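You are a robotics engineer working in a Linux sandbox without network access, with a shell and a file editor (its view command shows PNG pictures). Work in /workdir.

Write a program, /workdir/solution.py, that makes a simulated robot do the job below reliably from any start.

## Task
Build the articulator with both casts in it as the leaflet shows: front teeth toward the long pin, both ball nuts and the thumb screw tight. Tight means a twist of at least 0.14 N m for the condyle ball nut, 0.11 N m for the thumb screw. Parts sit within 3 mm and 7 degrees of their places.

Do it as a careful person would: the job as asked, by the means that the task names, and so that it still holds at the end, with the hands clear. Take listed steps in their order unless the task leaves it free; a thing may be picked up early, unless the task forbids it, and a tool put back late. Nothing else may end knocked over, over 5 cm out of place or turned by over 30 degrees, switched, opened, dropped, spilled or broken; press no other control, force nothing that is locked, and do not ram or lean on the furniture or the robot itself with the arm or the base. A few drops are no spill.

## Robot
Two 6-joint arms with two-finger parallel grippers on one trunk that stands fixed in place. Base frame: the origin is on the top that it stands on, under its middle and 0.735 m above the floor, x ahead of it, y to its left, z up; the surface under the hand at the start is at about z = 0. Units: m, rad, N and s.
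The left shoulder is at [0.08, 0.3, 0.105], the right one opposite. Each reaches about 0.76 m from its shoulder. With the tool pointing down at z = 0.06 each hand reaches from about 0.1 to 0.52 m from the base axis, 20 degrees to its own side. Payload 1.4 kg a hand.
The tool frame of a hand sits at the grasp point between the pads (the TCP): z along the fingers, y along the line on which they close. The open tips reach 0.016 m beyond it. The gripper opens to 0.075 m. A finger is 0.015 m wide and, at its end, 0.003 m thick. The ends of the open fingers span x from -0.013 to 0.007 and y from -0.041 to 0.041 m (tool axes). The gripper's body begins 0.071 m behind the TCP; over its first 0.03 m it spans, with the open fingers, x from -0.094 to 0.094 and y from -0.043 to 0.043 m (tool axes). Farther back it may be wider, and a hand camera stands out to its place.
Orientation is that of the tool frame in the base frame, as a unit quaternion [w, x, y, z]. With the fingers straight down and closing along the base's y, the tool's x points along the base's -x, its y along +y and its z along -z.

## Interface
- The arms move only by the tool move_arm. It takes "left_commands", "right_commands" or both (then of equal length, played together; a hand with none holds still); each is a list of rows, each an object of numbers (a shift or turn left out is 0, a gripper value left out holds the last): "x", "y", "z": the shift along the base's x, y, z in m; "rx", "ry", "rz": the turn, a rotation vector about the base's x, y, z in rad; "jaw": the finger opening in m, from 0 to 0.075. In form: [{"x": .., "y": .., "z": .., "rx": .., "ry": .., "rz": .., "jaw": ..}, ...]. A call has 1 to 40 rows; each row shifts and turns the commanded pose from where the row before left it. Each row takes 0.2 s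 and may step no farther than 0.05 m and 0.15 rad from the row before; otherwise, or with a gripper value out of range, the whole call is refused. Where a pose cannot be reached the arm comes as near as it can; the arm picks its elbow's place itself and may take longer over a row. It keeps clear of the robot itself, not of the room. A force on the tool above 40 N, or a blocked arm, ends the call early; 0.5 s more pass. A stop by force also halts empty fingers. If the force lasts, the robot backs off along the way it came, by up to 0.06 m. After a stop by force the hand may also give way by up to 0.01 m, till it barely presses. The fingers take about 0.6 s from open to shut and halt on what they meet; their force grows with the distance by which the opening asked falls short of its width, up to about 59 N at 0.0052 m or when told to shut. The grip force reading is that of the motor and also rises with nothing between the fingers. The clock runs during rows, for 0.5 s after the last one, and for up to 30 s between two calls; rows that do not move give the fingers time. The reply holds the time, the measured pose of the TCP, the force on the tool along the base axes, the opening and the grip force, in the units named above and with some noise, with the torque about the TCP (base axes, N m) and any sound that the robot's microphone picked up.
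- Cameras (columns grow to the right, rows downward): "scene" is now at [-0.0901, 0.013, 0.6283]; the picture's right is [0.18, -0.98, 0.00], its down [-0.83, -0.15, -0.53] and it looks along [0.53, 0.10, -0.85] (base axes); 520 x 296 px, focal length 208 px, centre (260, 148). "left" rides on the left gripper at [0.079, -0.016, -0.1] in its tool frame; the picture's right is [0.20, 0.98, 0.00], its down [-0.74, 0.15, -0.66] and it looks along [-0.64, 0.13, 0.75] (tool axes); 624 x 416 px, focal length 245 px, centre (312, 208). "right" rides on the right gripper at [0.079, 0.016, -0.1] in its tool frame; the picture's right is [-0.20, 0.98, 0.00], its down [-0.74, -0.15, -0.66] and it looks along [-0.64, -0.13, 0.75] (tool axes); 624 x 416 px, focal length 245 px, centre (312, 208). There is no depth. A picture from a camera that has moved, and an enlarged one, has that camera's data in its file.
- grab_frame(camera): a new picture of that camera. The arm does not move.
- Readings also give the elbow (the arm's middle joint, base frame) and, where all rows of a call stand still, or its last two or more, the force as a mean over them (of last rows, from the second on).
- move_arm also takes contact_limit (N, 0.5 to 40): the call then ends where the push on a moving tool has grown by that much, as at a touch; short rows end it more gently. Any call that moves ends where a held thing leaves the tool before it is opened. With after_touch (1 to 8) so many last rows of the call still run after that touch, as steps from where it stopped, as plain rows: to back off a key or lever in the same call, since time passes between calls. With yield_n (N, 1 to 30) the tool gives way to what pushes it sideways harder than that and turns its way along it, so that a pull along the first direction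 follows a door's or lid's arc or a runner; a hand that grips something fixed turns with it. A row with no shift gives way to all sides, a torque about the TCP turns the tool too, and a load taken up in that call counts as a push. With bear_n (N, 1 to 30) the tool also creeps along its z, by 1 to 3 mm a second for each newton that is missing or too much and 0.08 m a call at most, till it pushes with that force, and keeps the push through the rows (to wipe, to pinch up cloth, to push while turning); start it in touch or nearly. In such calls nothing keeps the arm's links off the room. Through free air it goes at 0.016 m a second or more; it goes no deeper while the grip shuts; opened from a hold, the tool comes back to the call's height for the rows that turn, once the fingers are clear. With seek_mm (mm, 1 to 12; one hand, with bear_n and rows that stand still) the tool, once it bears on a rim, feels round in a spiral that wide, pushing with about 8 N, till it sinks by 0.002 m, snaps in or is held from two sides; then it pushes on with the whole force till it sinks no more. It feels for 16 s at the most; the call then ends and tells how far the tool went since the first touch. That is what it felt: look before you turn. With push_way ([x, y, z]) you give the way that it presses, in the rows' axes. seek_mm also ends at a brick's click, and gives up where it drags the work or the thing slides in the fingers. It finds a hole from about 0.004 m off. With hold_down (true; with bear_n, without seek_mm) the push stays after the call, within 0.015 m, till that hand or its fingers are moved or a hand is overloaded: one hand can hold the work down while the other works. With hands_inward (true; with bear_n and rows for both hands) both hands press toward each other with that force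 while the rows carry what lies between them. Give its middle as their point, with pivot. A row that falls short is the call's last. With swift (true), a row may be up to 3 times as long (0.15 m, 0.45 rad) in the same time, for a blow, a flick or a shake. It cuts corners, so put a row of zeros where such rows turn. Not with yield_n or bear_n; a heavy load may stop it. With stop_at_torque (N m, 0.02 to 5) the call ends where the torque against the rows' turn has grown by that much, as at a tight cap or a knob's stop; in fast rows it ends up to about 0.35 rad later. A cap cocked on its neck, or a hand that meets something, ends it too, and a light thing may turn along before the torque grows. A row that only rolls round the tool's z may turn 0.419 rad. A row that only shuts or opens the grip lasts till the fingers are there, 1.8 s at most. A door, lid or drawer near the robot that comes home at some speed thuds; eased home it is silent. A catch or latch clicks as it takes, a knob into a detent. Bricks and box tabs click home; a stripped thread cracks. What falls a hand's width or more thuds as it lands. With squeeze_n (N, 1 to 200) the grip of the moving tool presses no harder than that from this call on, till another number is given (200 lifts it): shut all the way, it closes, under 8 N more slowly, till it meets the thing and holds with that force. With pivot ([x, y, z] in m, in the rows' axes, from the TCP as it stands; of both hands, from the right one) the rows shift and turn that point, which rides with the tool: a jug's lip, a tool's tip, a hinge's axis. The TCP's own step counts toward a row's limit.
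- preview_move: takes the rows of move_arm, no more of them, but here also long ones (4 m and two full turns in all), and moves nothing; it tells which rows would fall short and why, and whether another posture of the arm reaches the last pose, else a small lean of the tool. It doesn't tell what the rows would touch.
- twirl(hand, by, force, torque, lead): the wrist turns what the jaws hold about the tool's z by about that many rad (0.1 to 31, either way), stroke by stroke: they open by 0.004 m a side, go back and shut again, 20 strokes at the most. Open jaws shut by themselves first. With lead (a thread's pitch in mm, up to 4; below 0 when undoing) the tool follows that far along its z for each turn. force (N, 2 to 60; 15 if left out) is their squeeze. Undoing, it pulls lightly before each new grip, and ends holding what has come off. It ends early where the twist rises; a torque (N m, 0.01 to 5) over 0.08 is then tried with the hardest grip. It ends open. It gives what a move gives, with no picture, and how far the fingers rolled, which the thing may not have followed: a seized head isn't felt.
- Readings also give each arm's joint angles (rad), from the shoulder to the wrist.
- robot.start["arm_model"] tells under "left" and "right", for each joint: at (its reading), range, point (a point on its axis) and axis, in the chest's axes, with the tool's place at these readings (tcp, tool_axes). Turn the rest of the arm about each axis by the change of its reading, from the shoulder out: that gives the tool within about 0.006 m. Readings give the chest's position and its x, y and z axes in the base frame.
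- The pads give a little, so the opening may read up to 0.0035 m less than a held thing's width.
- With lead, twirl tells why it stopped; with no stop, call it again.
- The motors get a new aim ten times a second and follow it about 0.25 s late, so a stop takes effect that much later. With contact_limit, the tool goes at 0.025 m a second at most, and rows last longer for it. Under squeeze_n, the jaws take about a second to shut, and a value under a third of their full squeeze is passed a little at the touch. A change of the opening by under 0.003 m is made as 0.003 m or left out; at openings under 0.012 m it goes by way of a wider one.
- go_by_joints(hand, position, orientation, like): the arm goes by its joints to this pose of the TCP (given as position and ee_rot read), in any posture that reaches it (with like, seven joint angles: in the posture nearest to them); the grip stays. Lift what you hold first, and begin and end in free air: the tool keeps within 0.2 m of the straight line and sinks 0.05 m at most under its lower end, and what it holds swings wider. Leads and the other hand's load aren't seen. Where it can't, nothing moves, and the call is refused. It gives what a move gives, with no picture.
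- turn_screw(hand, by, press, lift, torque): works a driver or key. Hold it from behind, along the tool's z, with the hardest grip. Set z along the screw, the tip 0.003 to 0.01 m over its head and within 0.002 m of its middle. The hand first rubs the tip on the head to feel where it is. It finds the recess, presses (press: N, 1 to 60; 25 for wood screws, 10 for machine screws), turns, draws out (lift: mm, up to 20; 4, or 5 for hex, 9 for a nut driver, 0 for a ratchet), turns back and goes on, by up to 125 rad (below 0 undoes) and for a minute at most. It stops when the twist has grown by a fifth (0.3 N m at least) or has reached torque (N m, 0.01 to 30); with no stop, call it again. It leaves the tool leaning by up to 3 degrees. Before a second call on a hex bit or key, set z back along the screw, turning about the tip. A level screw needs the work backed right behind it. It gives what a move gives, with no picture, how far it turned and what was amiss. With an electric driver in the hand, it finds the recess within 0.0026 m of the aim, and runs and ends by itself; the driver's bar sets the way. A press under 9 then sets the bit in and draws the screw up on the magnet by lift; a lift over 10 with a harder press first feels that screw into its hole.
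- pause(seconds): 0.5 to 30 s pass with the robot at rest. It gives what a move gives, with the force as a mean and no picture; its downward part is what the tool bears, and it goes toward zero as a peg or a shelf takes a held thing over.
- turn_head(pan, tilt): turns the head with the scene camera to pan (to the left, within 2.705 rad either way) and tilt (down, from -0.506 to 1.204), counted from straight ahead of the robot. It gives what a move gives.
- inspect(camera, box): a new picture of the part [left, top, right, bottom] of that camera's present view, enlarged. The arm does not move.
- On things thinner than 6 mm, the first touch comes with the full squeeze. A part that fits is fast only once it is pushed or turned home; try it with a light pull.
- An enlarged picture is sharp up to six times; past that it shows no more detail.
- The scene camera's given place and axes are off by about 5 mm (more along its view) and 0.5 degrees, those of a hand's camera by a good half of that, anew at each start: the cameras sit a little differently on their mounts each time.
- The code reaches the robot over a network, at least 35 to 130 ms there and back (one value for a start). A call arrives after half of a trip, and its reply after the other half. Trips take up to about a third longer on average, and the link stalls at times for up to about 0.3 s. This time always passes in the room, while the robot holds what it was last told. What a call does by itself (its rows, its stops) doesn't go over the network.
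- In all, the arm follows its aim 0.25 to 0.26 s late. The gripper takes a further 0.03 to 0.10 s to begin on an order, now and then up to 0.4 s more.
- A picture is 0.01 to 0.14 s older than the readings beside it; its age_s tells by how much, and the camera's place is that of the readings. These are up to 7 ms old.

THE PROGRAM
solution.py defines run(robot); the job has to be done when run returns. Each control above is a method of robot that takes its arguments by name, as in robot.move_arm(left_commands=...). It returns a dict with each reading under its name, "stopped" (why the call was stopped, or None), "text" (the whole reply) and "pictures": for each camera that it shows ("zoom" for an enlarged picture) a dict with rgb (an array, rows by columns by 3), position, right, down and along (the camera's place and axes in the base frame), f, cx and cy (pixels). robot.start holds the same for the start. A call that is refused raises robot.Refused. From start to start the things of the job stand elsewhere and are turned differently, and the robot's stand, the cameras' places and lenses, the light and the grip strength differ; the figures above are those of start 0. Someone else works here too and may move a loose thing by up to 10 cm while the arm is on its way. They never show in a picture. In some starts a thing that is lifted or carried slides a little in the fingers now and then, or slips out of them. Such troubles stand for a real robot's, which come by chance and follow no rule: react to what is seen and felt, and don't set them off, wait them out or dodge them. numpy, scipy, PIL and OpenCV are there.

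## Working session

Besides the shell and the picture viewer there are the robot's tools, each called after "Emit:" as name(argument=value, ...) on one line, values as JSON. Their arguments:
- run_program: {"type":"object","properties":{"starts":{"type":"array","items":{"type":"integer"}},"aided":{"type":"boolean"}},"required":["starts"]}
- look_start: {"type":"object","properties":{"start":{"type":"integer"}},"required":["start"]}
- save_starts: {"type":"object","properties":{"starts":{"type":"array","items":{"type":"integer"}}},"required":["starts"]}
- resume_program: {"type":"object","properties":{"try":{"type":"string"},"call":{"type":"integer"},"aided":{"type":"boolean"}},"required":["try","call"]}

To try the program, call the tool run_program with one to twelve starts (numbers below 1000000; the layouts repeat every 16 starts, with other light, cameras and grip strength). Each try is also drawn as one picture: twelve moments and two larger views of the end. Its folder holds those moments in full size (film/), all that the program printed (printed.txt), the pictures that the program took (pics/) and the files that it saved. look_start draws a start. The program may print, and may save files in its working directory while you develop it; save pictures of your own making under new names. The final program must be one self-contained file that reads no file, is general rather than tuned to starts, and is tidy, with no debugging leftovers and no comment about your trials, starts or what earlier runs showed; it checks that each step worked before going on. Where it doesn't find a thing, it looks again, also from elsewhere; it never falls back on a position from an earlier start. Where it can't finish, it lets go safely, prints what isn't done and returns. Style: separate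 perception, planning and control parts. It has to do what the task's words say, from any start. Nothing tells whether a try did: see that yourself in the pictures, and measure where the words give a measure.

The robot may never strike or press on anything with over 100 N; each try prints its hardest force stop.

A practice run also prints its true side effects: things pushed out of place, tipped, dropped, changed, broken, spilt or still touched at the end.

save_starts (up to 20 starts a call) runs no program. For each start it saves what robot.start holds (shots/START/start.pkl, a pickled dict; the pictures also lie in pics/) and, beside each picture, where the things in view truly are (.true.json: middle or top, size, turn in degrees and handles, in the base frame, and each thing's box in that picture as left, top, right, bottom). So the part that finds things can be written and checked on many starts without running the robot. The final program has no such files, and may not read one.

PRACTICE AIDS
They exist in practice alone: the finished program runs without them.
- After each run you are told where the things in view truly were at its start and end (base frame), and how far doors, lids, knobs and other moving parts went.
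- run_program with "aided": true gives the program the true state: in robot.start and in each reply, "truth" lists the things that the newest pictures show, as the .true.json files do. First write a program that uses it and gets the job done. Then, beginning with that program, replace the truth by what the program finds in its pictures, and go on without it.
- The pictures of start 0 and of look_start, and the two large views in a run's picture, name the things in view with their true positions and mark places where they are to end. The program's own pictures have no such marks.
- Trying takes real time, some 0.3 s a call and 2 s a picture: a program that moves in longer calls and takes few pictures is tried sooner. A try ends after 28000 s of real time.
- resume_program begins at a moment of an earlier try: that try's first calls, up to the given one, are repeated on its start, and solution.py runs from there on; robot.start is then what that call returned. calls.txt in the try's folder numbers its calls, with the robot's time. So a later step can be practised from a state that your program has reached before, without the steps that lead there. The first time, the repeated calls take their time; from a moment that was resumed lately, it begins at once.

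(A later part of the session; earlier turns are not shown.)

```bash
cd /workdir/dev; cat src/d_tracker.py src/e_hand.py
```

```text
# =============================================================================================
# Perception
# =============================================================================================

class Body:
    """A rigid thing with an uncertain pose in its parent's frame (the robot's base if none).

    The covariance is that of a twist along the body's own axes.
    """

    def __init__(self, name, shape=None, local=None, cov=None, parent=None):
        self.name, self.shape, self.parent = name, shape, parent
        self.local = np.eye(4) if local is None else local
        self.cov = cov

    @property
    def T(self):
        return self.local if self.parent is None else self.parent.T @ self.local

    @property
    def position(self):
        return self.T[:3, 3]

    def lineage(self):
        return [self] + (self.parent.lineage() if self.parent else [])

    def attach(self, parent):
        T = self.T
        self.parent = parent
        self.local = T if parent is None else inverse(parent.T) @ T


class Camera(Body):
    """A body whose axes are a picture's right, down and along.  Its housing hides nothing."""

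    def __init__(self, local, cov, parent, housing=()):
        super().__init__("camera", None, local, cov, parent)
        self.housing = housing


def ramp(x, low, high):
    return np.clip((x - low) / (high - low), 0, 1)


class View:
    """One picture, and the camera that took it."""

    def __init__(self, picture, camera):
        self.camera = camera
        self.f = picture["f"]
        self.centre = np.array([picture["cx"], picture["cy"]]) - 0.5
        self.rgb = np.ascontiguousarray(picture["rgb"][..., :3])
        self.size = np.array(self.rgb.shape[1::-1])
        smooth = cv2.GaussianBlur(self.rgb.astype(np.float32), (0, 0), 0.8)
        red, green, blue = cv2.split(np.log(smooth + 20))
        chroma = [cv2.GaussianBlur(c, (0, 0), 0.8) for c in (red - green, blue - green)]
        self.tones = cv2.merge([0.3 * red + 0.5 * green + 0.2 * blue] + chroma)
        self._maps = {}

    def project(self, points):
        p = apply(inverse(self.camera.T), points)
        return p[..., :2] / np.maximum(p[..., 2:], 1e-4) * self.f + self.centre, p[..., 2]

    def on_level(self, pixels, z):
        """Where the rays through these pixels meet the level plane at height z."""
        T = self.camera.T
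        flat = (np.atleast_2d(pixels) - self.centre) / self.f
        rays = np.c_[flat, np.ones(len(flat))] @ T[:3, :3].T
        return T[:3, 3] + rays * ((z - T[2, 3]) / rays[:, 2])[:, None]

    def inside(self, pixels, border=0.0):
        return ((pixels >= border) & (pixels <= self.size - 1 - border)).all(-1)

    def colour_map(self, colour):
        """How well each pixel fits a colour, from 0 to 1, after taking out the camera's cast."""
        if colour not in self._maps:
            light, warm, cool = cv2.split(self.tones)
            sample = self.tones[::6, ::6].reshape(-1, 3)
            grey = sample[(np.abs(sample[:, 1:]) < 0.2).all(1)]
            usual = np.median(grey if len(grey) > 50 else sample, axis=0)
            warm = warm - np.clip(usual[1], -0.12, 0.1)
            cool = cool - np.clip(usual[2], -0.1, 0.1)
            light = light - usual[0]
            plain = ramp(np.hypot(warm, cool), 0.3, 0.18)
            rule = {
                "none": lambda: 0 * light,
                "blue": lambda: ramp(cool - warm, 0.25, 0.5),
                "gold": lambda: ramp(-cool, 0.15, 0.3) * ramp(warm, 0.4, 0.3),
                "pink": lambda: ramp(warm, 0.15, 0.3) * ramp(cool, -0.12, -0.03),
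                "orange": lambda: ramp(warm, 0.25, 0.4) * ramp(-cool, 0.1, 0.22),
                "green": lambda: ramp(-warm, 0.07, 0.16) * ramp(cool, 0.08, 0.0),
                "hollow": lambda: ramp(cv2.blur(light, (15, 15)) - light, 0.05, 0.3),
                "dark": lambda: ramp(-light, 0.05, 0.4) * plain,
                "white": lambda: ramp(light, 0.2, 0.5) * plain}
            self._maps[colour] = rule[colour]().astype(np.float32)
        return self._maps[colour]

    def edge_map(self, scale):
        """Edge strength times the cosine and sine of twice its direction, on a coarser grid."""
        if scale not in self._maps:
            tones = self.tones
            if scale > 1:
                tones = cv2.GaussianBlur(tones, (0, 0), 0.45 * scale)[::scale, ::scale]
            gx, gy = (cv2.Sobel(tones, cv2.CV_32F, *d) / 8 for d in ((1, 0), (0, 1)))
            xx, yy, xy = (gx * gx).sum(2), (gy * gy).sum(2), (gx * gy).sum(2)
            strength = np.sqrt(xx + yy) + 1e-9
            field = cv2.merge([xx - yy, 2 * xy]) / (strength * (strength + 0.05))[..., None]
            self._maps[scale] = cv2.GaussianBlur(field, (0, 0), 0.8)
        return self._maps[scale]


def hidden(eye, points, bodies, owner=None, solid=None):
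    """Which of the points cannot be seen from the eye, since one of the bodies is in the way."""
    out = np.zeros(len(points), bool)
    way = unit(eye - points)
    ends = points + 1.6 * MM * way
    for body in bodies:
        back = inverse(body.T)
        start, stop, ray = apply(back, eye), apply(back, ends), way @ back[:3, :3].T
        grow = -0.3 * MM if body is owner else 0.6 * MM
        for planes, middle, radius, own in body.shape.blocks:
            along = ray @ (middle - start)
            near = ((middle - start) ** 2).sum() - along ** 2 < (radius + grow) ** 2
            if body is owner:
                near &= solid != own
            near = np.flatnonzero(near & ~out)
            if not len(near):
                continue
            a = planes[:, :3] @ start + planes[:, 3] - grow
            b = stop[near] @ planes[:, :3].T + planes[:, 3] - grow
            with np.errstate(divide="ignore", invalid="ignore"):
                cut = a / (a - b)
            enter = np.where(a > 0, np.where(b > 0, 2.0, cut), 0.0).max(1)
            leave = np.where((a <= 0) & (b > 0), cut, 1.0).min(1)
            out[near[enter < leave]] = True
    return out


class Trace:
    """The edge points of one body that one view should show, and what was found near them."""

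    PIXELS_APART = 3.0
    MOST = 320
    CANDIDATES = 3

    def __init__(self, view, body, screens, border=3.0):
        self.view, self.body = view, body
        shape, T = body.shape, body.T
        eye = view.camera.position
        sight = unit(apply(inverse(T), eye) - shape.points)
        facing1, facing2 = (shape.normal1 * sight).sum(1), (shape.normal2 * sight).sum(1)
        outline = (facing1 > 0) != (facing2 > 0)
        index = np.flatnonzero(outline | (shape.crease & (facing1 > 0.1) & (facing2 > 0.1)))
        points = apply(T, shape.points[index])
        pixels, depth = view.project(points)
        keep = view.inside(pixels, border) & (depth > 0.02)
        index, points, pixels, depth = index[keep], points[keep], pixels[keep], depth[keep]
        tangent = shape.tangent[index] @ T[:3, :3].T
        along = (view.project(points + MM * tangent)[0] - pixels) / MM
        extent = np.linalg.norm(along, axis=1) * shape.length[index]
        apart = max(self.PIXELS_APART, extent.sum() / self.MOST)
        pick = np.flatnonzero(np.diff(np.floor(np.r_[0, np.cumsum(extent)] / apart)) > 0)
        self.in_frame = len(pick)
        screens = [b for b in screens if b not in view.camera.housing] if len(pick) else []
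        pick = pick[~hidden(eye, points[pick], screens, body, shape.solid[index[pick]])]
        self.index, self.pixels, self.depth = index[pick], pixels[pick], depth[pick]
        self.extent = np.maximum(extent[pick], apart)
        self.outline = outline[self.index]
        # The normal in the picture points out of the body, or off the upper of two faces.
        normal = unit(along[pick])[:, ::-1] * [1, -1]
        n1, n2 = shape.normal1[self.index], shape.normal2[self.index]
        down = np.cross(shape.tangent[self.index], n1)
        down *= np.sign((down * n2).sum(1))[:, None]
        outward = np.where(self.outline[:, None], n1 + n2, down) @ T[:3, :3].T
        side = view.project(points[pick] + 0.2 * MM * outward)[0] - self.pixels
        self.normal = normal * np.where((normal * side).sum(1) < 0, -1, 1)[:, None]
        self.per_mm = view.f * MM / np.maximum(self.depth, 1e-3)

    def __len__(self):
        return len(self.index)

    def search(self, reach):
        """Finds the clearest edges within so many pixels across each expected one."""
        reach = int(math.ceil(reach)) + 2
        across = np.arange(-reach, reach + 0.1, 0.5)
        tangent = self.normal[:, ::-1] * [1, -1]
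        grid = self.pixels[:, None] + across[None, :, None] * self.normal[:, None]
        rows = []
        for aside in (-1.6, 0.0, 1.6):
            at = (grid + aside * tangent[:, None]).astype(np.float32)
            rows.append(cv2.remap(self.view.tones, at, None, cv2.INTER_CUBIC,
                                  borderMode=cv2.BORDER_REPLICATE))
        tones = sum(rows) / 3
        linear = np.exp(tones[..., :1] + np.concatenate([0 * tones[..., :1], tones[..., 1:]], 2))
        slope = (linear[:, 4:] - linear[:, :-4]) / 2
        level = cv2.blur(linear, (13, 1))[:, 2:-2]
        change = slope / level
        change[..., 1:] -= change[..., :1]
        strength = np.linalg.norm(change, axis=2)
        sharp = strength * level[..., 0]
        left, mid, right = sharp[:, :-2], sharp[:, 1:-1], sharp[:, 2:]
        peak = np.where((mid > left) & (mid >= right), strength[:, 1:-1], 0)
        # A top face is lit better than the side under it or the hole in it.
        brighter = change[:, 1:-1, 0] > 0
        peak = np.where(brighter & ~self.outline[:, None], 0.3 * peak, peak)
        best = np.argsort(-peak, axis=1)[:, :self.CANDIDATES]
        left, mid, right, peak = (np.take_along_axis(a, best, 1) for a in (left, mid, right, peak))
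        fine = 0.5 * (left - right) / np.minimum(left - 2 * mid + right, -1e-9)
        self.offsets = across[3:-3][best] + 0.5 * np.clip(fine, -1, 1)
        self.clarity = ramp(peak, 0.012, 0.05) * ramp(peak / (peak[:, :1] + 1e-9), 0.08, 0.5)

    def residuals(self, width):
        """Distance in pixels to the likeliest edge found, and the trust in it."""
        pixels = self.view.project(apply(self.body.T, self.body.shape.points[self.index]))[0]
        away = self.offsets - ((pixels - self.pixels) * self.normal).sum(1)[:, None]
        likely = self.clarity * np.exp(-0.5 * (away / np.reshape(width, (-1, 1))) ** 2)
        total = likely.sum(1)
        return (likely * away).sum(1) / (total + 1e-9), total / (total + 0.15)

    def tolerance(self):
        return np.hypot(0.7, 0.3 * self.per_mm)

    def support(self):
        """How well each point lies on an edge of the picture, from 0 to 1."""
        return np.minimum(1.0, self.residuals(self.tolerance())[1] / 0.8)

    def colour_fit(self):
        """Points just inside the outline, and the colours that they should have."""
        colour = self.body.shape.colour[self.index]
        inset = np.clip(1.5 * self.per_mm, 1.5, 6)[:, None] * self.normal
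        inset[colour == COLOURS.index("hollow")] *= -1.5
        return self.pixels - inset, self.pixels + inset, colour

    def hue(self):
        """For each point of a coloured solid, how well the picture shows that colour there."""
        inner, _, colour = self.colour_fit()
        x, y = np.clip(np.round(inner).astype(int), 0, self.view.size - 1).T
        return np.array([self.view.colour_map(COLOURS[c])[row, column]
                         for c, row, column in zip(colour, y, x) if 0 < c < COLOURS.index("dark")])

    def shift_scores(self, reach, scale):
        """How well the whole trace fits at each shift within reach: the scores and the shifts."""
        n = int(math.ceil(reach / scale))
        pick = slice(None, None, max(1, len(self) // 100))
        span = np.arange(-n, n + 1)

        def windows(image, pixels):
            x, y = np.round(pixels / scale).astype(int).T
            rows = np.clip(y[:, None] + span, 0, image.shape[0] - 1)
            columns = np.clip(x[:, None] + span, 0, image.shape[1] - 1)
            return image[rows[:, :, None], columns[:, None, :]]

        nx, ny = self.normal[pick].T
        double = np.c_[nx * nx - ny * ny, 2 * nx * ny].astype(np.float32)
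        score = np.einsum("pijk,pk->ij", windows(self.view.edge_map(scale), self.pixels[pick]), double)
        inner, outer, colour = (a[pick] for a in self.colour_fit())
        score /= len(nx)
        colours = np.unique(colour[colour > 0])
        for c in colours:
            image = self.view.colour_map(COLOURS[c])[::scale, ::scale]
            own = colour == c
            fit = windows(image, inner[own]).sum(0)
            fit -= 0.7 * windows(image, outer[own & self.outline[pick]]).sum(0)
            score += 0.3 * fit / (max(3, own.sum()) * len(colours))
        return score, np.stack(np.meshgrid(span, span), -1) * scale


class Fit:
    """Brings the poses of the free bodies, cameras among them, into accord with some views."""

    def __init__(self, views, targets, screens, free):
        self.views, self.targets, self.screens = views, targets, screens
        self.free = list(dict.fromkeys(free))
        self.prior = [(b.local.copy(), np.linalg.inv(b.cov)) for b in self.free]
        self.cov = np.zeros((6 * len(self.free),) * 2)
        for k, body in enumerate(self.free):
            self.cov[6 * k:6 * k + 6, 6 * k:6 * k + 6] = body.cov
        self.traces = []

    def trace_all(self):
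        traces = [Trace(v, b, self.screens) for v in self.views for b in self.targets]
        self.traces = [t for t in traces if len(t) >= 6]

    def jacobian(self, view, body, points, directions):
        """How far the points go along these directions in the picture, per twist of each body."""
        T = view.camera.T
        p = apply(inverse(T), points)
        depthwise = -(directions * p[:, :2]).sum(1) / p[:, 2]
        pull = (np.c_[directions, depthwise] * (view.f / p[:, 2:])) @ T[:3, :3].T
        J = np.zeros((len(points), len(self.cov)))
        for sign, lineage in ((1, body.lineage()), (-1, view.camera.lineage())):
            for link in lineage:
                if link in self.free:
                    L = link.T
                    force = pull @ L[:3, :3]
                    k = 6 * self.free.index(link)
                    J[:, k:k + 6] += sign * np.c_[force, np.cross(apply(inverse(L), points), force)]
        return J

    def solve(self, equations):
        """One Gauss-Newton step for (jacobian, residual, weight) triples and the priors."""
        H, g = np.zeros_like(self.cov), np.zeros(len(self.cov))
        for k, (body, (local, information)) in enumerate(zip(self.free, self.prior)):
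            H[6 * k:6 * k + 6, 6 * k:6 * k + 6] = information
            g[6 * k:6 * k + 6] = -information @ twist_of(inverse(local) @ body.local)
        for J, residual, weight in equations:
            H += J.T @ (J * weight[:, None])
            g += J.T @ (residual * weight)
        self.cov = np.linalg.inv(H)
        for body, twist in zip(self.free, (self.cov @ g).reshape(-1, 6)):
            body.local = body.local @ step(twist)

    def middle_of(self, trace):
        point = trace.body.shape.points[trace.index].mean(0)
        J = self.jacobian(trace.view, trace.body, apply(trace.body.T, [point, point]), np.eye(2))
        return point, J

    def coarse(self):
        """Slides each body's whole trace over its picture, the clearest first, and follows it."""
        self.trace_all()
        found = []
        for trace in self.traces:
            point, J = self.middle_of(trace)
            doubt = J @ self.cov @ J.T + 4 * np.eye(2)
            reach = min(3.5 * math.sqrt(np.linalg.eigvalsh(doubt)[1]), 130)
            if len(trace) >= 15 and reach > 7:
                scale = 1 if reach <= 12 else 2 if reach <= 30 else 4
                pixel = trace.view.project(apply(trace.body.T, point))[0]
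                found.append((trace, point, pixel, *trace.shift_scores(reach, scale)))
        taken = []
        while found:
            options = []
            for trace, point, pixel, score, shifts in found:
                J = self.middle_of(trace)[1]
                now = trace.view.project(apply(trace.body.T, point))[0] - pixel
                doubt = J @ self.cov @ J.T + (9 + trace.per_mm.mean() ** 2) * np.eye(2)
                away = shifts - now
                odds = np.einsum("ijk,kl,ijl->ij", away, np.linalg.inv(doubt), away)
                merit = score * math.sqrt(min(len(trace), 150)) - 0.12 * odds
                best = np.unravel_index(np.argmax(merit), merit.shape)
                options.append((merit[best], shifts[best]))
            k = int(np.argmax([o[0] for o in options]))
            if options[k][0] < 1.0:
                break
            trace, point, pixel = found.pop(k)[:3]
            taken.append((trace, point, pixel + options[k][1]))
            for _ in range(2):
                self.solve([(self.middle_of(t)[1], goal - t.view.project(apply(t.body.T, p))[0],
                             np.full(2, 1 / (4 + t.per_mm.mean() ** 2))) for t, p, goal in taken])

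    def equations(self, trace, width):
        residual, trust = trace.residuals(np.maximum(width, trace.tolerance()))
        points = apply(trace.body.T, trace.body.shape.points[trace.index])
        # Neighbouring points err alike: a stretch of some millimetres counts as one measurement.
        share = np.minimum(1.0, trace.extent / np.maximum(4 * trace.per_mm, 8))
        variance = 0.3 ** 2 + (0.15 * trace.per_mm) ** 2 + (0.3 * width) ** 2
        weight = trust * share * trace.body.shape.weight[trace.index] / variance
        return self.jacobian(trace.view, trace.body, points, trace.normal), residual, weight

    def fine(self, rounds=((9, (5, 3.5, 2.5)), (5, (2.5, 1.5, 1)), (3, (1, 0, 0)))):
        for reach, widths in rounds:
            self.trace_all()
            for trace in self.traces:
                trace.search(reach)
            for width in widths:
                self.solve([self.equations(t, width) for t in self.traces])
        return self

    def run(self):
        self.coarse()
        self.coarse()
        return self.fine()

    def support(self, body):
        """The share of the body's expected edge points that were found, and their number."""
        values = [t.support() for t in self.traces if t.body is body]
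        values = np.concatenate(values) if values else np.zeros(0)
        return (float(values.mean()) if len(values) else 0.0), len(values)

    def agreement(self, body):
        """The support for a body, lowered where the pictures lack its colour, and the count."""
        share, count = self.support(body)
        hue = np.concatenate([t.hue() for t in self.traces if t.body is body] + [[]])
        return share * (ramp(hue.mean(), -0.3, 0.5) if len(hue) > 4 else 1.0), count

    def cov_of(self, body):
        k = 6 * self.free.index(body)
        return self.cov[k:k + 6, k:k + 6]

    def undo(self):
        for body, (local, _) in zip(self.free, self.prior):
            body.local = local.copy()


def camera_pose(picture):
    u, _, vt = np.linalg.svd(np.c_[picture["right"], picture["down"], picture["along"]])
    return pose(u @ vt, picture["position"])


def tool_pose(reply, side):
    w, x, y, z = reply[side + "_ee_rot"]
    return pose(Rotation.from_quat([x, y, z, w]).as_matrix(), reply[side + "_position"])


class Deviation:
    """Learns, as a Gaussian process, how a hand's true pose differs from the one that is read."""

    USUAL = np.array([0.0, 0.0, 1.8, 1.1, 0.0, 0.0])
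    SMOOTH, SMOOTH_RANGE = spread(2.5, 0.5), 0.8
    DRIFT, DRIFT_RANGE = spread(0.8, 0.25), 0.5
    NOISE = spread(0.15, 0.04)
    MEMORY = 36

    def __init__(self, chain):
        self.chain, self.seen, self.travel = chain, [], 0.0
        self.inverse = self.weights = None

    def describe(self, read):
        """The effects of joint offsets and gains, and of offsets in the base and in the tool."""
        q = self.chain.joints(read)
        J = self.chain.jacobian(q)
        effects = np.c_[J * 1.0 * DEG, J * (q - self.USUAL) * 0.7 * DEG, np.sqrt(spread(4, 1.8)),
                        np.kron(np.eye(2), read[:3, :3]) @ np.sqrt(spread(1.5, 0.8))]
        return effects, q, self.travel

    def kernel(self, these, those):
        (A, qa, ta), (B, qb, tb) = ([np.array(x) for x in zip(*side)] for side in (these, those))
        apart = (((qa[:, None] - qb) * [1, 1, 1, 1, 1, 0.5]) ** 2).sum(2)
        return (np.concatenate(A) @ np.concatenate(B).T
                + np.kron(np.exp(-0.5 * apart / self.SMOOTH_RANGE ** 2), self.SMOOTH)
                + np.kron(np.exp(-np.abs(ta[:, None] - tb) / self.DRIFT_RANGE), self.DRIFT))

    def learn(self, read, true, cov):
        self.seen.append((self.describe(read), difference(read, true), cov + self.NOISE))
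        if len(self.seen) > self.MEMORY:
            q = np.array([s[0][1] for s in self.seen])
            apart = np.linalg.norm(q[:, None] - q, axis=2) + 9 * np.tril(np.ones((len(q),) * 2))
            del self.seen[int(np.argmin(apart[:-4].min(1)))]
        places, errors, noises = zip(*self.seen)
        self.inverse = np.linalg.inv(self.kernel(places, places) + block_diag(*noises))
        self.weights = self.inverse @ np.concatenate(errors)

    def predict(self, read):
        here = [self.describe(read)]
        cov = self.kernel(here, here) + self.NOISE
        if not self.seen:
            return np.zeros(6), cov
        across = self.kernel(here, [s[0] for s in self.seen])
        return across @ self.weights, cov - across @ self.inverse @ across.T


class Hand(Body):
    """A gripper at its true pose, with its fingers, its camera and what it holds."""

    def __init__(self, side, start):
        super().__init__(side)
        self.side = side
        base_axis = start["arm_model"][side]["point"][0]
        self.chain = Chain([base_axis[0], base_axis[1], start["chest position"][2]])
        self.deviation = Deviation(self.chain)
        self.read = tool_pose(start, side)
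        self.stated_mount = inverse(self.read) @ camera_pose(start["pictures"][side])
        self.fingers = [Body(side, shape, parent=self) for side, shape in FINGERS.items()]
        self.wrist = Body("wrist", wrist_shape(self.stated_mount[1, 3] / MM), parent=self)
        self.links = [Body("link", shape) for shape in LINKS]
        self.camera = Camera(self.stated_mount.copy(), spread(3, 0.3), self,
                             [self.wrist] + self.links)
        self.load, self.width = None, 0.0
        self.update(start)

    def update(self, reply):
        self.width = reply[self.side + "_grip_width"]
        for finger in self.fingers:
            finger.local = pose(None, [0, finger.name * self.width / 2, 0])
        self.set_reading(tool_pose(reply, self.side))

    def set_reading(self, read):
        q = self.chain.joints(read)
        self.deviation.travel += norm(q - self.chain.joints(self.read)) + 0.002
        self.read = read
        for link, frame in zip(self.links, self.chain.frames(q)):
            link.local = frame
        error, cov = self.deviation.predict(read)
        self.local = moved(read, error)
        self.cov = recast(cov, self.local[:3, :3])

    def error_near(self, point):
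        """The usual difference from the read to the true pose, for work at about this point."""
        heading = math.atan2(*(point - self.chain.foot)[1::-1])
        read = pose(tool_axes(heading, 20 * DEG), point + 30 * MM * UP)
        return self.deviation.predict(read)[0]

    def reading_for(self, T):
        """What will be read when the hand is truly at T."""
        read = moved(T, difference(self.local, self.read))
        for _ in range(2):
            read = moved(T, -self.deviation.predict(read)[0])
        return read
```

```bash
cd /workdir/dev; cat src/f_search.py src/g_scene.py
```

```text
def resting(shift, turn, height=0.2, lean=0.1):
    """The covariance of a thing that stands on a level top."""
    return spread(np.array([shift, shift, height]), np.array([lean, lean, turn]))


def grid(frame, xs, ys, spacing):
    """Points of a level grid between two bounds each way, along the axes of a frame."""
    axes = [np.linspace(a, b, 1 + round((b - a) / spacing)) for a, b in (xs, ys)]
    return apply(frame, [(x, y, 0) for x in axes[0] for y in axes[1]])


def stitched(whole, tiles):
    """One picture from enlarged parts of a whole one, with the exposure of that."""
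    height, width = whole["rgb"].shape[:2]
    zoom = tiles[0]["f"] / whole["f"]
    centres = np.array([[t["cx"], t["cy"]] for t in tiles])
    centre = centres.max(0)
    corners = np.round(centre - centres).astype(int)
    rgb = np.zeros((corners[:, 1].max() + height, corners[:, 0].max() + width, 3), np.uint8)
    for tile, (x, y) in zip(tiles, corners):
        small = cv2.resize(tile["rgb"][..., :3], None, fx=1 / zoom, fy=1 / zoom,
                           interpolation=cv2.INTER_AREA)
        left, top = round(whole["cx"] - tile["cx"] / zoom), round(whole["cy"] - tile["cy"] / zoom)
        same = whole["rgb"][top:top + small.shape[0], left:left + small.shape[1], :3]
        gain = np.median((same + 1.0) / (small + 1.0))
        rgb[y:y + height, x:x + width] = np.minimum(tile["rgb"][..., :3] * gain + 0.5, 255)
    return dict(tiles[0], rgb=rgb, cx=centre[0], cy=centre[1])


class Search:
    """Looks for one body in one view, all over a region and in several attitudes."""

    SPACING = 45 * MM
    TRIED = 6

    def __init__(self, view, body, colour, others):
        self.view, self.body, self.colour, self.others = view, body, colour, others
        self.robot = [b for b in others if b.cov is None and b not in view.camera.housing]

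    def has_colour(self, point, reach):
        (pixel,), _ = self.view.project([point])
        left, top = np.maximum(pixel - reach, 0).astype(int)
        right, bottom = np.maximum(pixel + reach, 0).astype(int)
        patch = self.view.colour_map(self.colour)[top:bottom, left:right]
        return (patch > 0.6).sum() > (0.2 * reach) ** 2

    def guesses(self, places, attitudes):
        """(score, pose) of the best match near each place, for each attitude."""
        view, body = self.view, self.body
        level = apply(attitudes[0], body.shape.middle)[2]
        for place in places:
            middle = np.r_[place[:2], level]
            (pixel,), (depth,) = view.project([middle])
            per_metre = view.f / max(depth, 0.02)
            reach = 0.6 * self.SPACING * per_metre
            if depth < 0.05 or not view.inside(pixel, -reach):
                continue
            if hidden(view.camera.position, middle[None], self.robot)[0]:
                continue
            if self.colour and not self.has_colour(middle, reach + body.shape.radius * per_metre / 3):
                continue
            scale = int(np.clip(round(body.shape.radius * per_metre / 16), 2, 5))
            for attitude in attitudes:
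                offset = middle - apply(attitude, body.shape.middle)
                body.local = shifted(attitude, offset * [1, 1, 0])
                trace = Trace(view, body, [])
                if len(trace) < 15:
                    continue
                score, shifts = trace.shift_scores(reach, scale)
                for _ in range(2):
                    best = np.unravel_index(np.argmax(score), score.shape)
                    way = view.on_level(pixel + shifts[best], level)[0] - middle
                    yield score[best] * math.sqrt(min(1.0, len(trace) / 30)), shifted(body.local, way)
                    score[np.linalg.norm(shifts - shifts[best], axis=2) < 8 * MM * per_metre] = -1

    def is_taken(self, T):
        middle = apply(T, self.body.shape.middle)
        return any(b.shape.distance(apply(inverse(b.T), [middle])) < 4 * MM for b in self.others)

    def run(self, places, attitudes, cov):
        """The (agreement, pose, covariance) found, best first; the body is left as it was."""
        body, before = self.body, (self.body.local, self.body.cov)
        tried, found = [], []
        for _, T in sorted(self.guesses(places, attitudes), key=lambda g: -g[0]):
            if len(tried) == self.TRIED:
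                break
            if sum(norm((T - other)[:3, 3]) < 6 * MM for other in tried) > 1 or self.is_taken(T):
                continue
            tried.append(T)
            body.local, body.cov = T, recast(cov, T[:3, :3])
            fit = Fit([self.view], [body], self.others + [body], [body]).run()
            share, count = fit.agreement(body)
            share *= ramp(count / max(1, sum(t.in_frame for t in fit.traces)), 0.1, 0.55)
            if count >= 20 and not self.is_taken(body.T):
                found.append((share, body.local, fit.cov_of(body)))
        body.local, body.cov = before
        return sorted(found, key=lambda f: -f[0])


class Unfinished(Exception):
    """The job cannot go on."""


class Part(Body):
    """One part of the kit.  `pose_known` tells whether the latest clear view showed it there."""

    def __init__(self, kind, side=1):
        super().__init__(kind.name, kind.shape)
        self.kind = kind
        self.place = kind.place * [1, side, 1]
        self.pose_known = self.fitted = False

    def cloud(self):
        return apply(self.T, self.shape.cloud)

    def doubt(self, cov):
        """Allows for a change of the pose, given along the base's axes."""
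        self.cov = self.cov + recast(cov, self.T[:3, :3])


class Scene:
    """Where the parts and the hands are, as the cameras tell."""

    FOUND, CONFIRMED, MISSED = 0.78, 0.6, 0.42
    WORK_AREA = ((0.1, 0.6), (-0.42, 0.68))
    BOARD_AREA = ((-0.125, 0.155), (-0.385, 0.385))

    def __init__(self, robot, hands):
        self.robot, self.hands = robot, hands
        self.board = Body("board", BOARD)
        self.leaflet = Body("leaflet", LEAFLET, parent=self.board)
        self.holder = Part(Kind("holder", HOLDER, None, 2))
        self.base = Part(BASE)
        self.parts = [Part(kind, side) for kind, side in (
            (PILLAR, -1), (PILLAR, 1), (BAR, 1), (NUT, -1), (NUT, 1), (TABLE, 1), (LOWER_PLATE, 1),
            (LOWER_CAST, 1), (WAX, 1), (UPPER_CAST, 1), (UPPER_PLATE, 1), (UPPER_ARM, 1), (PIN, 1),
            (SCREW, 1))]
        self.head = Camera(np.eye(4), spread(5, 0.5), Body("head"))
        self.whole = None

    def named(self, name):
        return next(p for p in [self.base] + self.parts if p.name == name)

    def things(self):
        return [p for p in [self.base, self.holder] + self.parts if p.pose_known]

    def other(self, hand):
        return next(h for h in self.hands if h is not hand)

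    def seat(self, part):
        """Where a part is to sit: upright on the one under it, as that has been seen."""
        return upright(self.named(part.kind.on).T) @ pose(None, part.place)

    def robot_parts(self):
        return [b for hand in self.hands for b in hand.fingers + [hand.wrist] + hand.links]

    def close_up(self, name, view, points, most=5.0):
        """An enlarged view of that part of a camera's picture which holds the points."""
        pixels = np.clip(view.project(points)[0], 0, view.size)
        zoom = np.clip((view.size / (np.ptp(pixels, axis=0) + 16)).min(), 1.5, most)
        half = view.size / zoom / 2
        middle = np.clip((pixels.min(0) + pixels.max(0)) / 2, half, view.size - half)
        box = np.r_[middle - half, middle + half].round().astype(int).tolist()
        return View(self.robot.inspect(camera=name, box=box)["pictures"]["zoom"], view.camera)

    # ---- finding things

    def overview(self, points, zoom=4):
        """A view by the scene camera of the region round the points, stitched from enlargements."""
        whole = self.robot.grab_frame(camera="scene")["pictures"]["scene"]
        self.head.parent.local = camera_pose(whole)
        self.whole = View(whole, self.head)
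        size = self.whole.size
        pixels = np.clip(self.whole.project(points)[0], 0, size)
        tile = size // zoom
        count = np.maximum(1, np.ceil(np.ptp(pixels, axis=0) / tile).astype(int))
        middle = (pixels.min(0) + pixels.max(0)) / 2
        corner = np.clip(middle - count * tile / 2, 0, size - count * tile).astype(int)
        boxes = [np.r_[corner + tile * [i, j], corner + tile * [i + 1, j + 1]].tolist()
                 for i in range(count[0]) for j in range(count[1])]
        tiles = [self.robot.inspect(camera="scene", box=box)["pictures"]["zoom"] for box in boxes]
        return View(stitched(whole, tiles), self.head)

    def search(self, view, part, places, attitudes, cov):
        """Looks for a part at these places; a hand's camera checks likely matches from close up."""
        others = [p for p in self.things() if p is not part] + self.robot_parts()
        found = Search(view, part, part.kind.colour, others).run(places, attitudes, cov)
        before, checked = (part.local, part.cov), []
        for share, part.local, part.cov in found[:3]:
            if view.camera is not self.head and share > self.MISSED:
                if any(norm(part.position - p) < 3 * MM for p in checked):
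                    continue
                checked.append(part.position)
                close = self.close_up(view.camera.parent.side, view, part.cloud(), 3.5)
                part.doubt(resting(1, 2))
                share = Fit([close], [part], others + [part], [part]).run().agreement(part)[0]
            if share >= self.FOUND * part.kind.clarity:
                part.doubt(resting(1, 0.5))
                part.pose_known = True
                return True
        part.local, part.cov = before
        return False

    def find_board(self, view):
        """Finds the base, the board that it stands on, and how the scene camera truly sits."""
        base, board = self.base, self.board
        places = grid(np.eye(4), *self.WORK_AREA, Search.SPACING)
        for first, last in ((-21, 22), (25, 339)):
            attitudes = [pose(rot_z(a * DEG), BOARD_TOP * UP) for a in range(first, last, 7)]
            if self.search(view, base, places, attitudes, resting(4, 4, 5, 0.5)):
                break
        else:
            return False
        base.local = pose(rot_z(yaw_of(base.T)), np.r_[base.position[:2], BOARD_TOP])
        base.cov = resting(5, 2, 0.05, 0.01)
        Fit([view], [base], [base], [base, self.head]).run()
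        board.local, board.cov = base.local.copy(), resting(8, 2, 0.05, 0.01)
        fit = Fit([view], [base, board], [base] + self.robot_parts(), [base, board, self.head]).run()
        self.head.cov = spread(0.7, 0.08)
        base.cov, board.cov = resting(0.5, 0.2), resting(0.3, 0.05, 0.05, 0.01)
        return fit.support(board)[0] > 0.5

    def find_kit(self, view):
        """Looks all over the board for the parts that have not been found yet."""
        places = grid(self.board.T, *self.BOARD_AREA, Search.SPACING)
        standing = [p for p in self.parts if p.kind not in (PIN, SCREW)]
        for part in sorted([self.holder] + standing, key=lambda p: p.kind.colour is None):
            if not part.pose_known:
                attitude = pose(rot_z(yaw_of(self.board.T)), (BOARD_TOP + part.kind.raised) * UP)
                self.search(view, part, places, [attitude], resting(3, 4))
        if self.holder.pose_known:
            sockets = apply(self.holder.T, [[0, 25 * MM, 0], [0, -25 * MM, 0]])
            for part in self.parts:
                if part not in standing and not part.pose_known:
                    self.try_sockets(view, part, sockets)

    def try_sockets(self, view, part, sockets):
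        """Tries a part that waits in the holder in each of its holes."""
        others = self.things() + self.robot_parts()
        tries = []
        for socket in sockets:
            part.local = pose(self.board.T[:3, :3], socket + part.kind.raised * UP)
            part.cov = resting(1.5, 0.1, 0.4, 1.5)
            fit = Fit([view], [part], others + [part], [part]).run()
            tries.append((fit.agreement(part)[0], part.local, fit.cov_of(part)))
        share, part.local, cov = max(tries, key=lambda t: t[0])
        part.cov, part.pose_known = cov + resting(1, 0.1, 0.2, 0.7), share >= self.CONFIRMED

    # ---- keeping track

    def calibrate(self, hand, picture):
        """Finds how a hand's camera sits on its mount, from a picture of its own fingers."""
        fit = Fit([View(picture, hand.camera)], hand.fingers, hand.fingers, [hand.camera]).run()
        if min(fit.support(f)[0] for f in hand.fingers) < self.CONFIRMED:
            fit.undo()

    def anchoring(self, fit, hand):
        """How well the things that the hand doesn't hold agree with the pictures, all in all."""
        share, count = np.array([fit.support(t) for t in self.things() + [self.board]
                                 if t is not hand.load]).T
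        count[-1] *= 0.3
        return share @ count / (count.sum() + 25)

    def locate(self, hand, view):
        """Fits the hand and all in its view; where that fails, again from other first guesses."""
        things, best = self.things(), (-1.0, None, None)
        values, ways = np.linalg.eigh(hand.cov[3:, 3:])
        guesses = [np.zeros(3)] + [side * 1.3 * math.sqrt(v) * w for v, w in zip(values, ways.T)
                                   for side in (1, -1) if v > (0.7 * DEG) ** 2]
        for guess in guesses:
            fit = Fit([view], things + [self.board], things + self.robot_parts(),
                      [hand, self.board, self.head] + things)
            hand.local = hand.local @ pose(rot(guess))
            score = self.anchoring(fit.run(), hand)
            best = max(best, (score, fit, [b.local for b in fit.free]), key=lambda b: b[0])
            fit.undo()
            if score > 0.68:
                break
        _, fit, poses = best
        for body, local in zip(fit.free, poses):
            body.local = local
        return fit

    def look(self, hand, detail=None, overhead=False):
        """Brings the hand and all that its camera shows up to date.

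        Of the points given as `detail` an enlarged picture is taken too, and with `overhead`
        one more by the scene camera, which sees them from another side.
        """
        picture = self.robot.grab_frame(camera=hand.side)["pictures"][hand.side]
        hand.set_reading(camera_pose(picture) @ inverse(hand.stated_mount))
        view = View(picture, hand.camera)
        fit = self.locate(hand, view)
        if detail is not None:
            points = detail()
            fit.views.append(self.close_up(hand.side, view, points, 4.0))
            if overhead:
                fit.views.append(self.close_up("scene", self.whole, points, 6.0))
            fit.fine()
        self.take_in(fit, hand)
        return fit

    def take_in(self, fit, hand):
        """Keeps what a fit has shown clearly, and takes back the rest."""
        fit.trusted = self.anchoring(fit, hand) > 0.5
        fit.verdicts = {thing: fit.support(thing) for thing in self.things()}
        for body, (before, _) in zip(fit.free, fit.prior):
            share, count = fit.verdicts.get(body, (1.0, math.inf))
            if not ((fit.trusted or body is hand.load) and share > self.MISSED and count >= 12):
                body.local = before
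            elif body is hand:
                body.cov = fit.cov_of(body)
            elif body in fit.verdicts:
                body.cov = fit.cov_of(body)
                body.doubt(resting(0.15, 0.08, 0.03, 0.02))
        if fit.trusted:
            hand.deviation.learn(hand.read, hand.T, recast(hand.cov, hand.T[:3, :3].T))

    def take_up(self, hand, part, grip):
        """The closing fingers have centred the part between them and squared it to their pads."""
        T = inverse(hand.T) @ part.T
        pinch = apply(T, [grip.x, 0, grip.z + grip.depth])
        ways = [T[:3, :3] @ rot_z(a)[:, 1] for a in grip.headings]
        square = np.cross(max(ways, key=lambda w: w[1]), [0, 1, 0])
        part.parent, hand.load = hand, part
        part.local = shifted(turned(T, square, pinch), [0, -pinch[1], 0])
        part.cov = recast(spread([0.7, 0.5, 0.7], [0.7, 1.0, 0.7]), part.local[:3, :3])

    def put_down(self, hand, part):
        """A part that is let go on the articulator moves with its base from then on."""
        hand.load = None
        part.attach(self.base)
        if part.kind.turns != 1:
            turn = yaw_of(part.local) - wrap(yaw_of(part.local), math.pi if part.kind.turns else 1e-9)
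            part.local = part.local @ pose(rot_z(-turn))
        part.cov = spread(1.0, 1.0)
```

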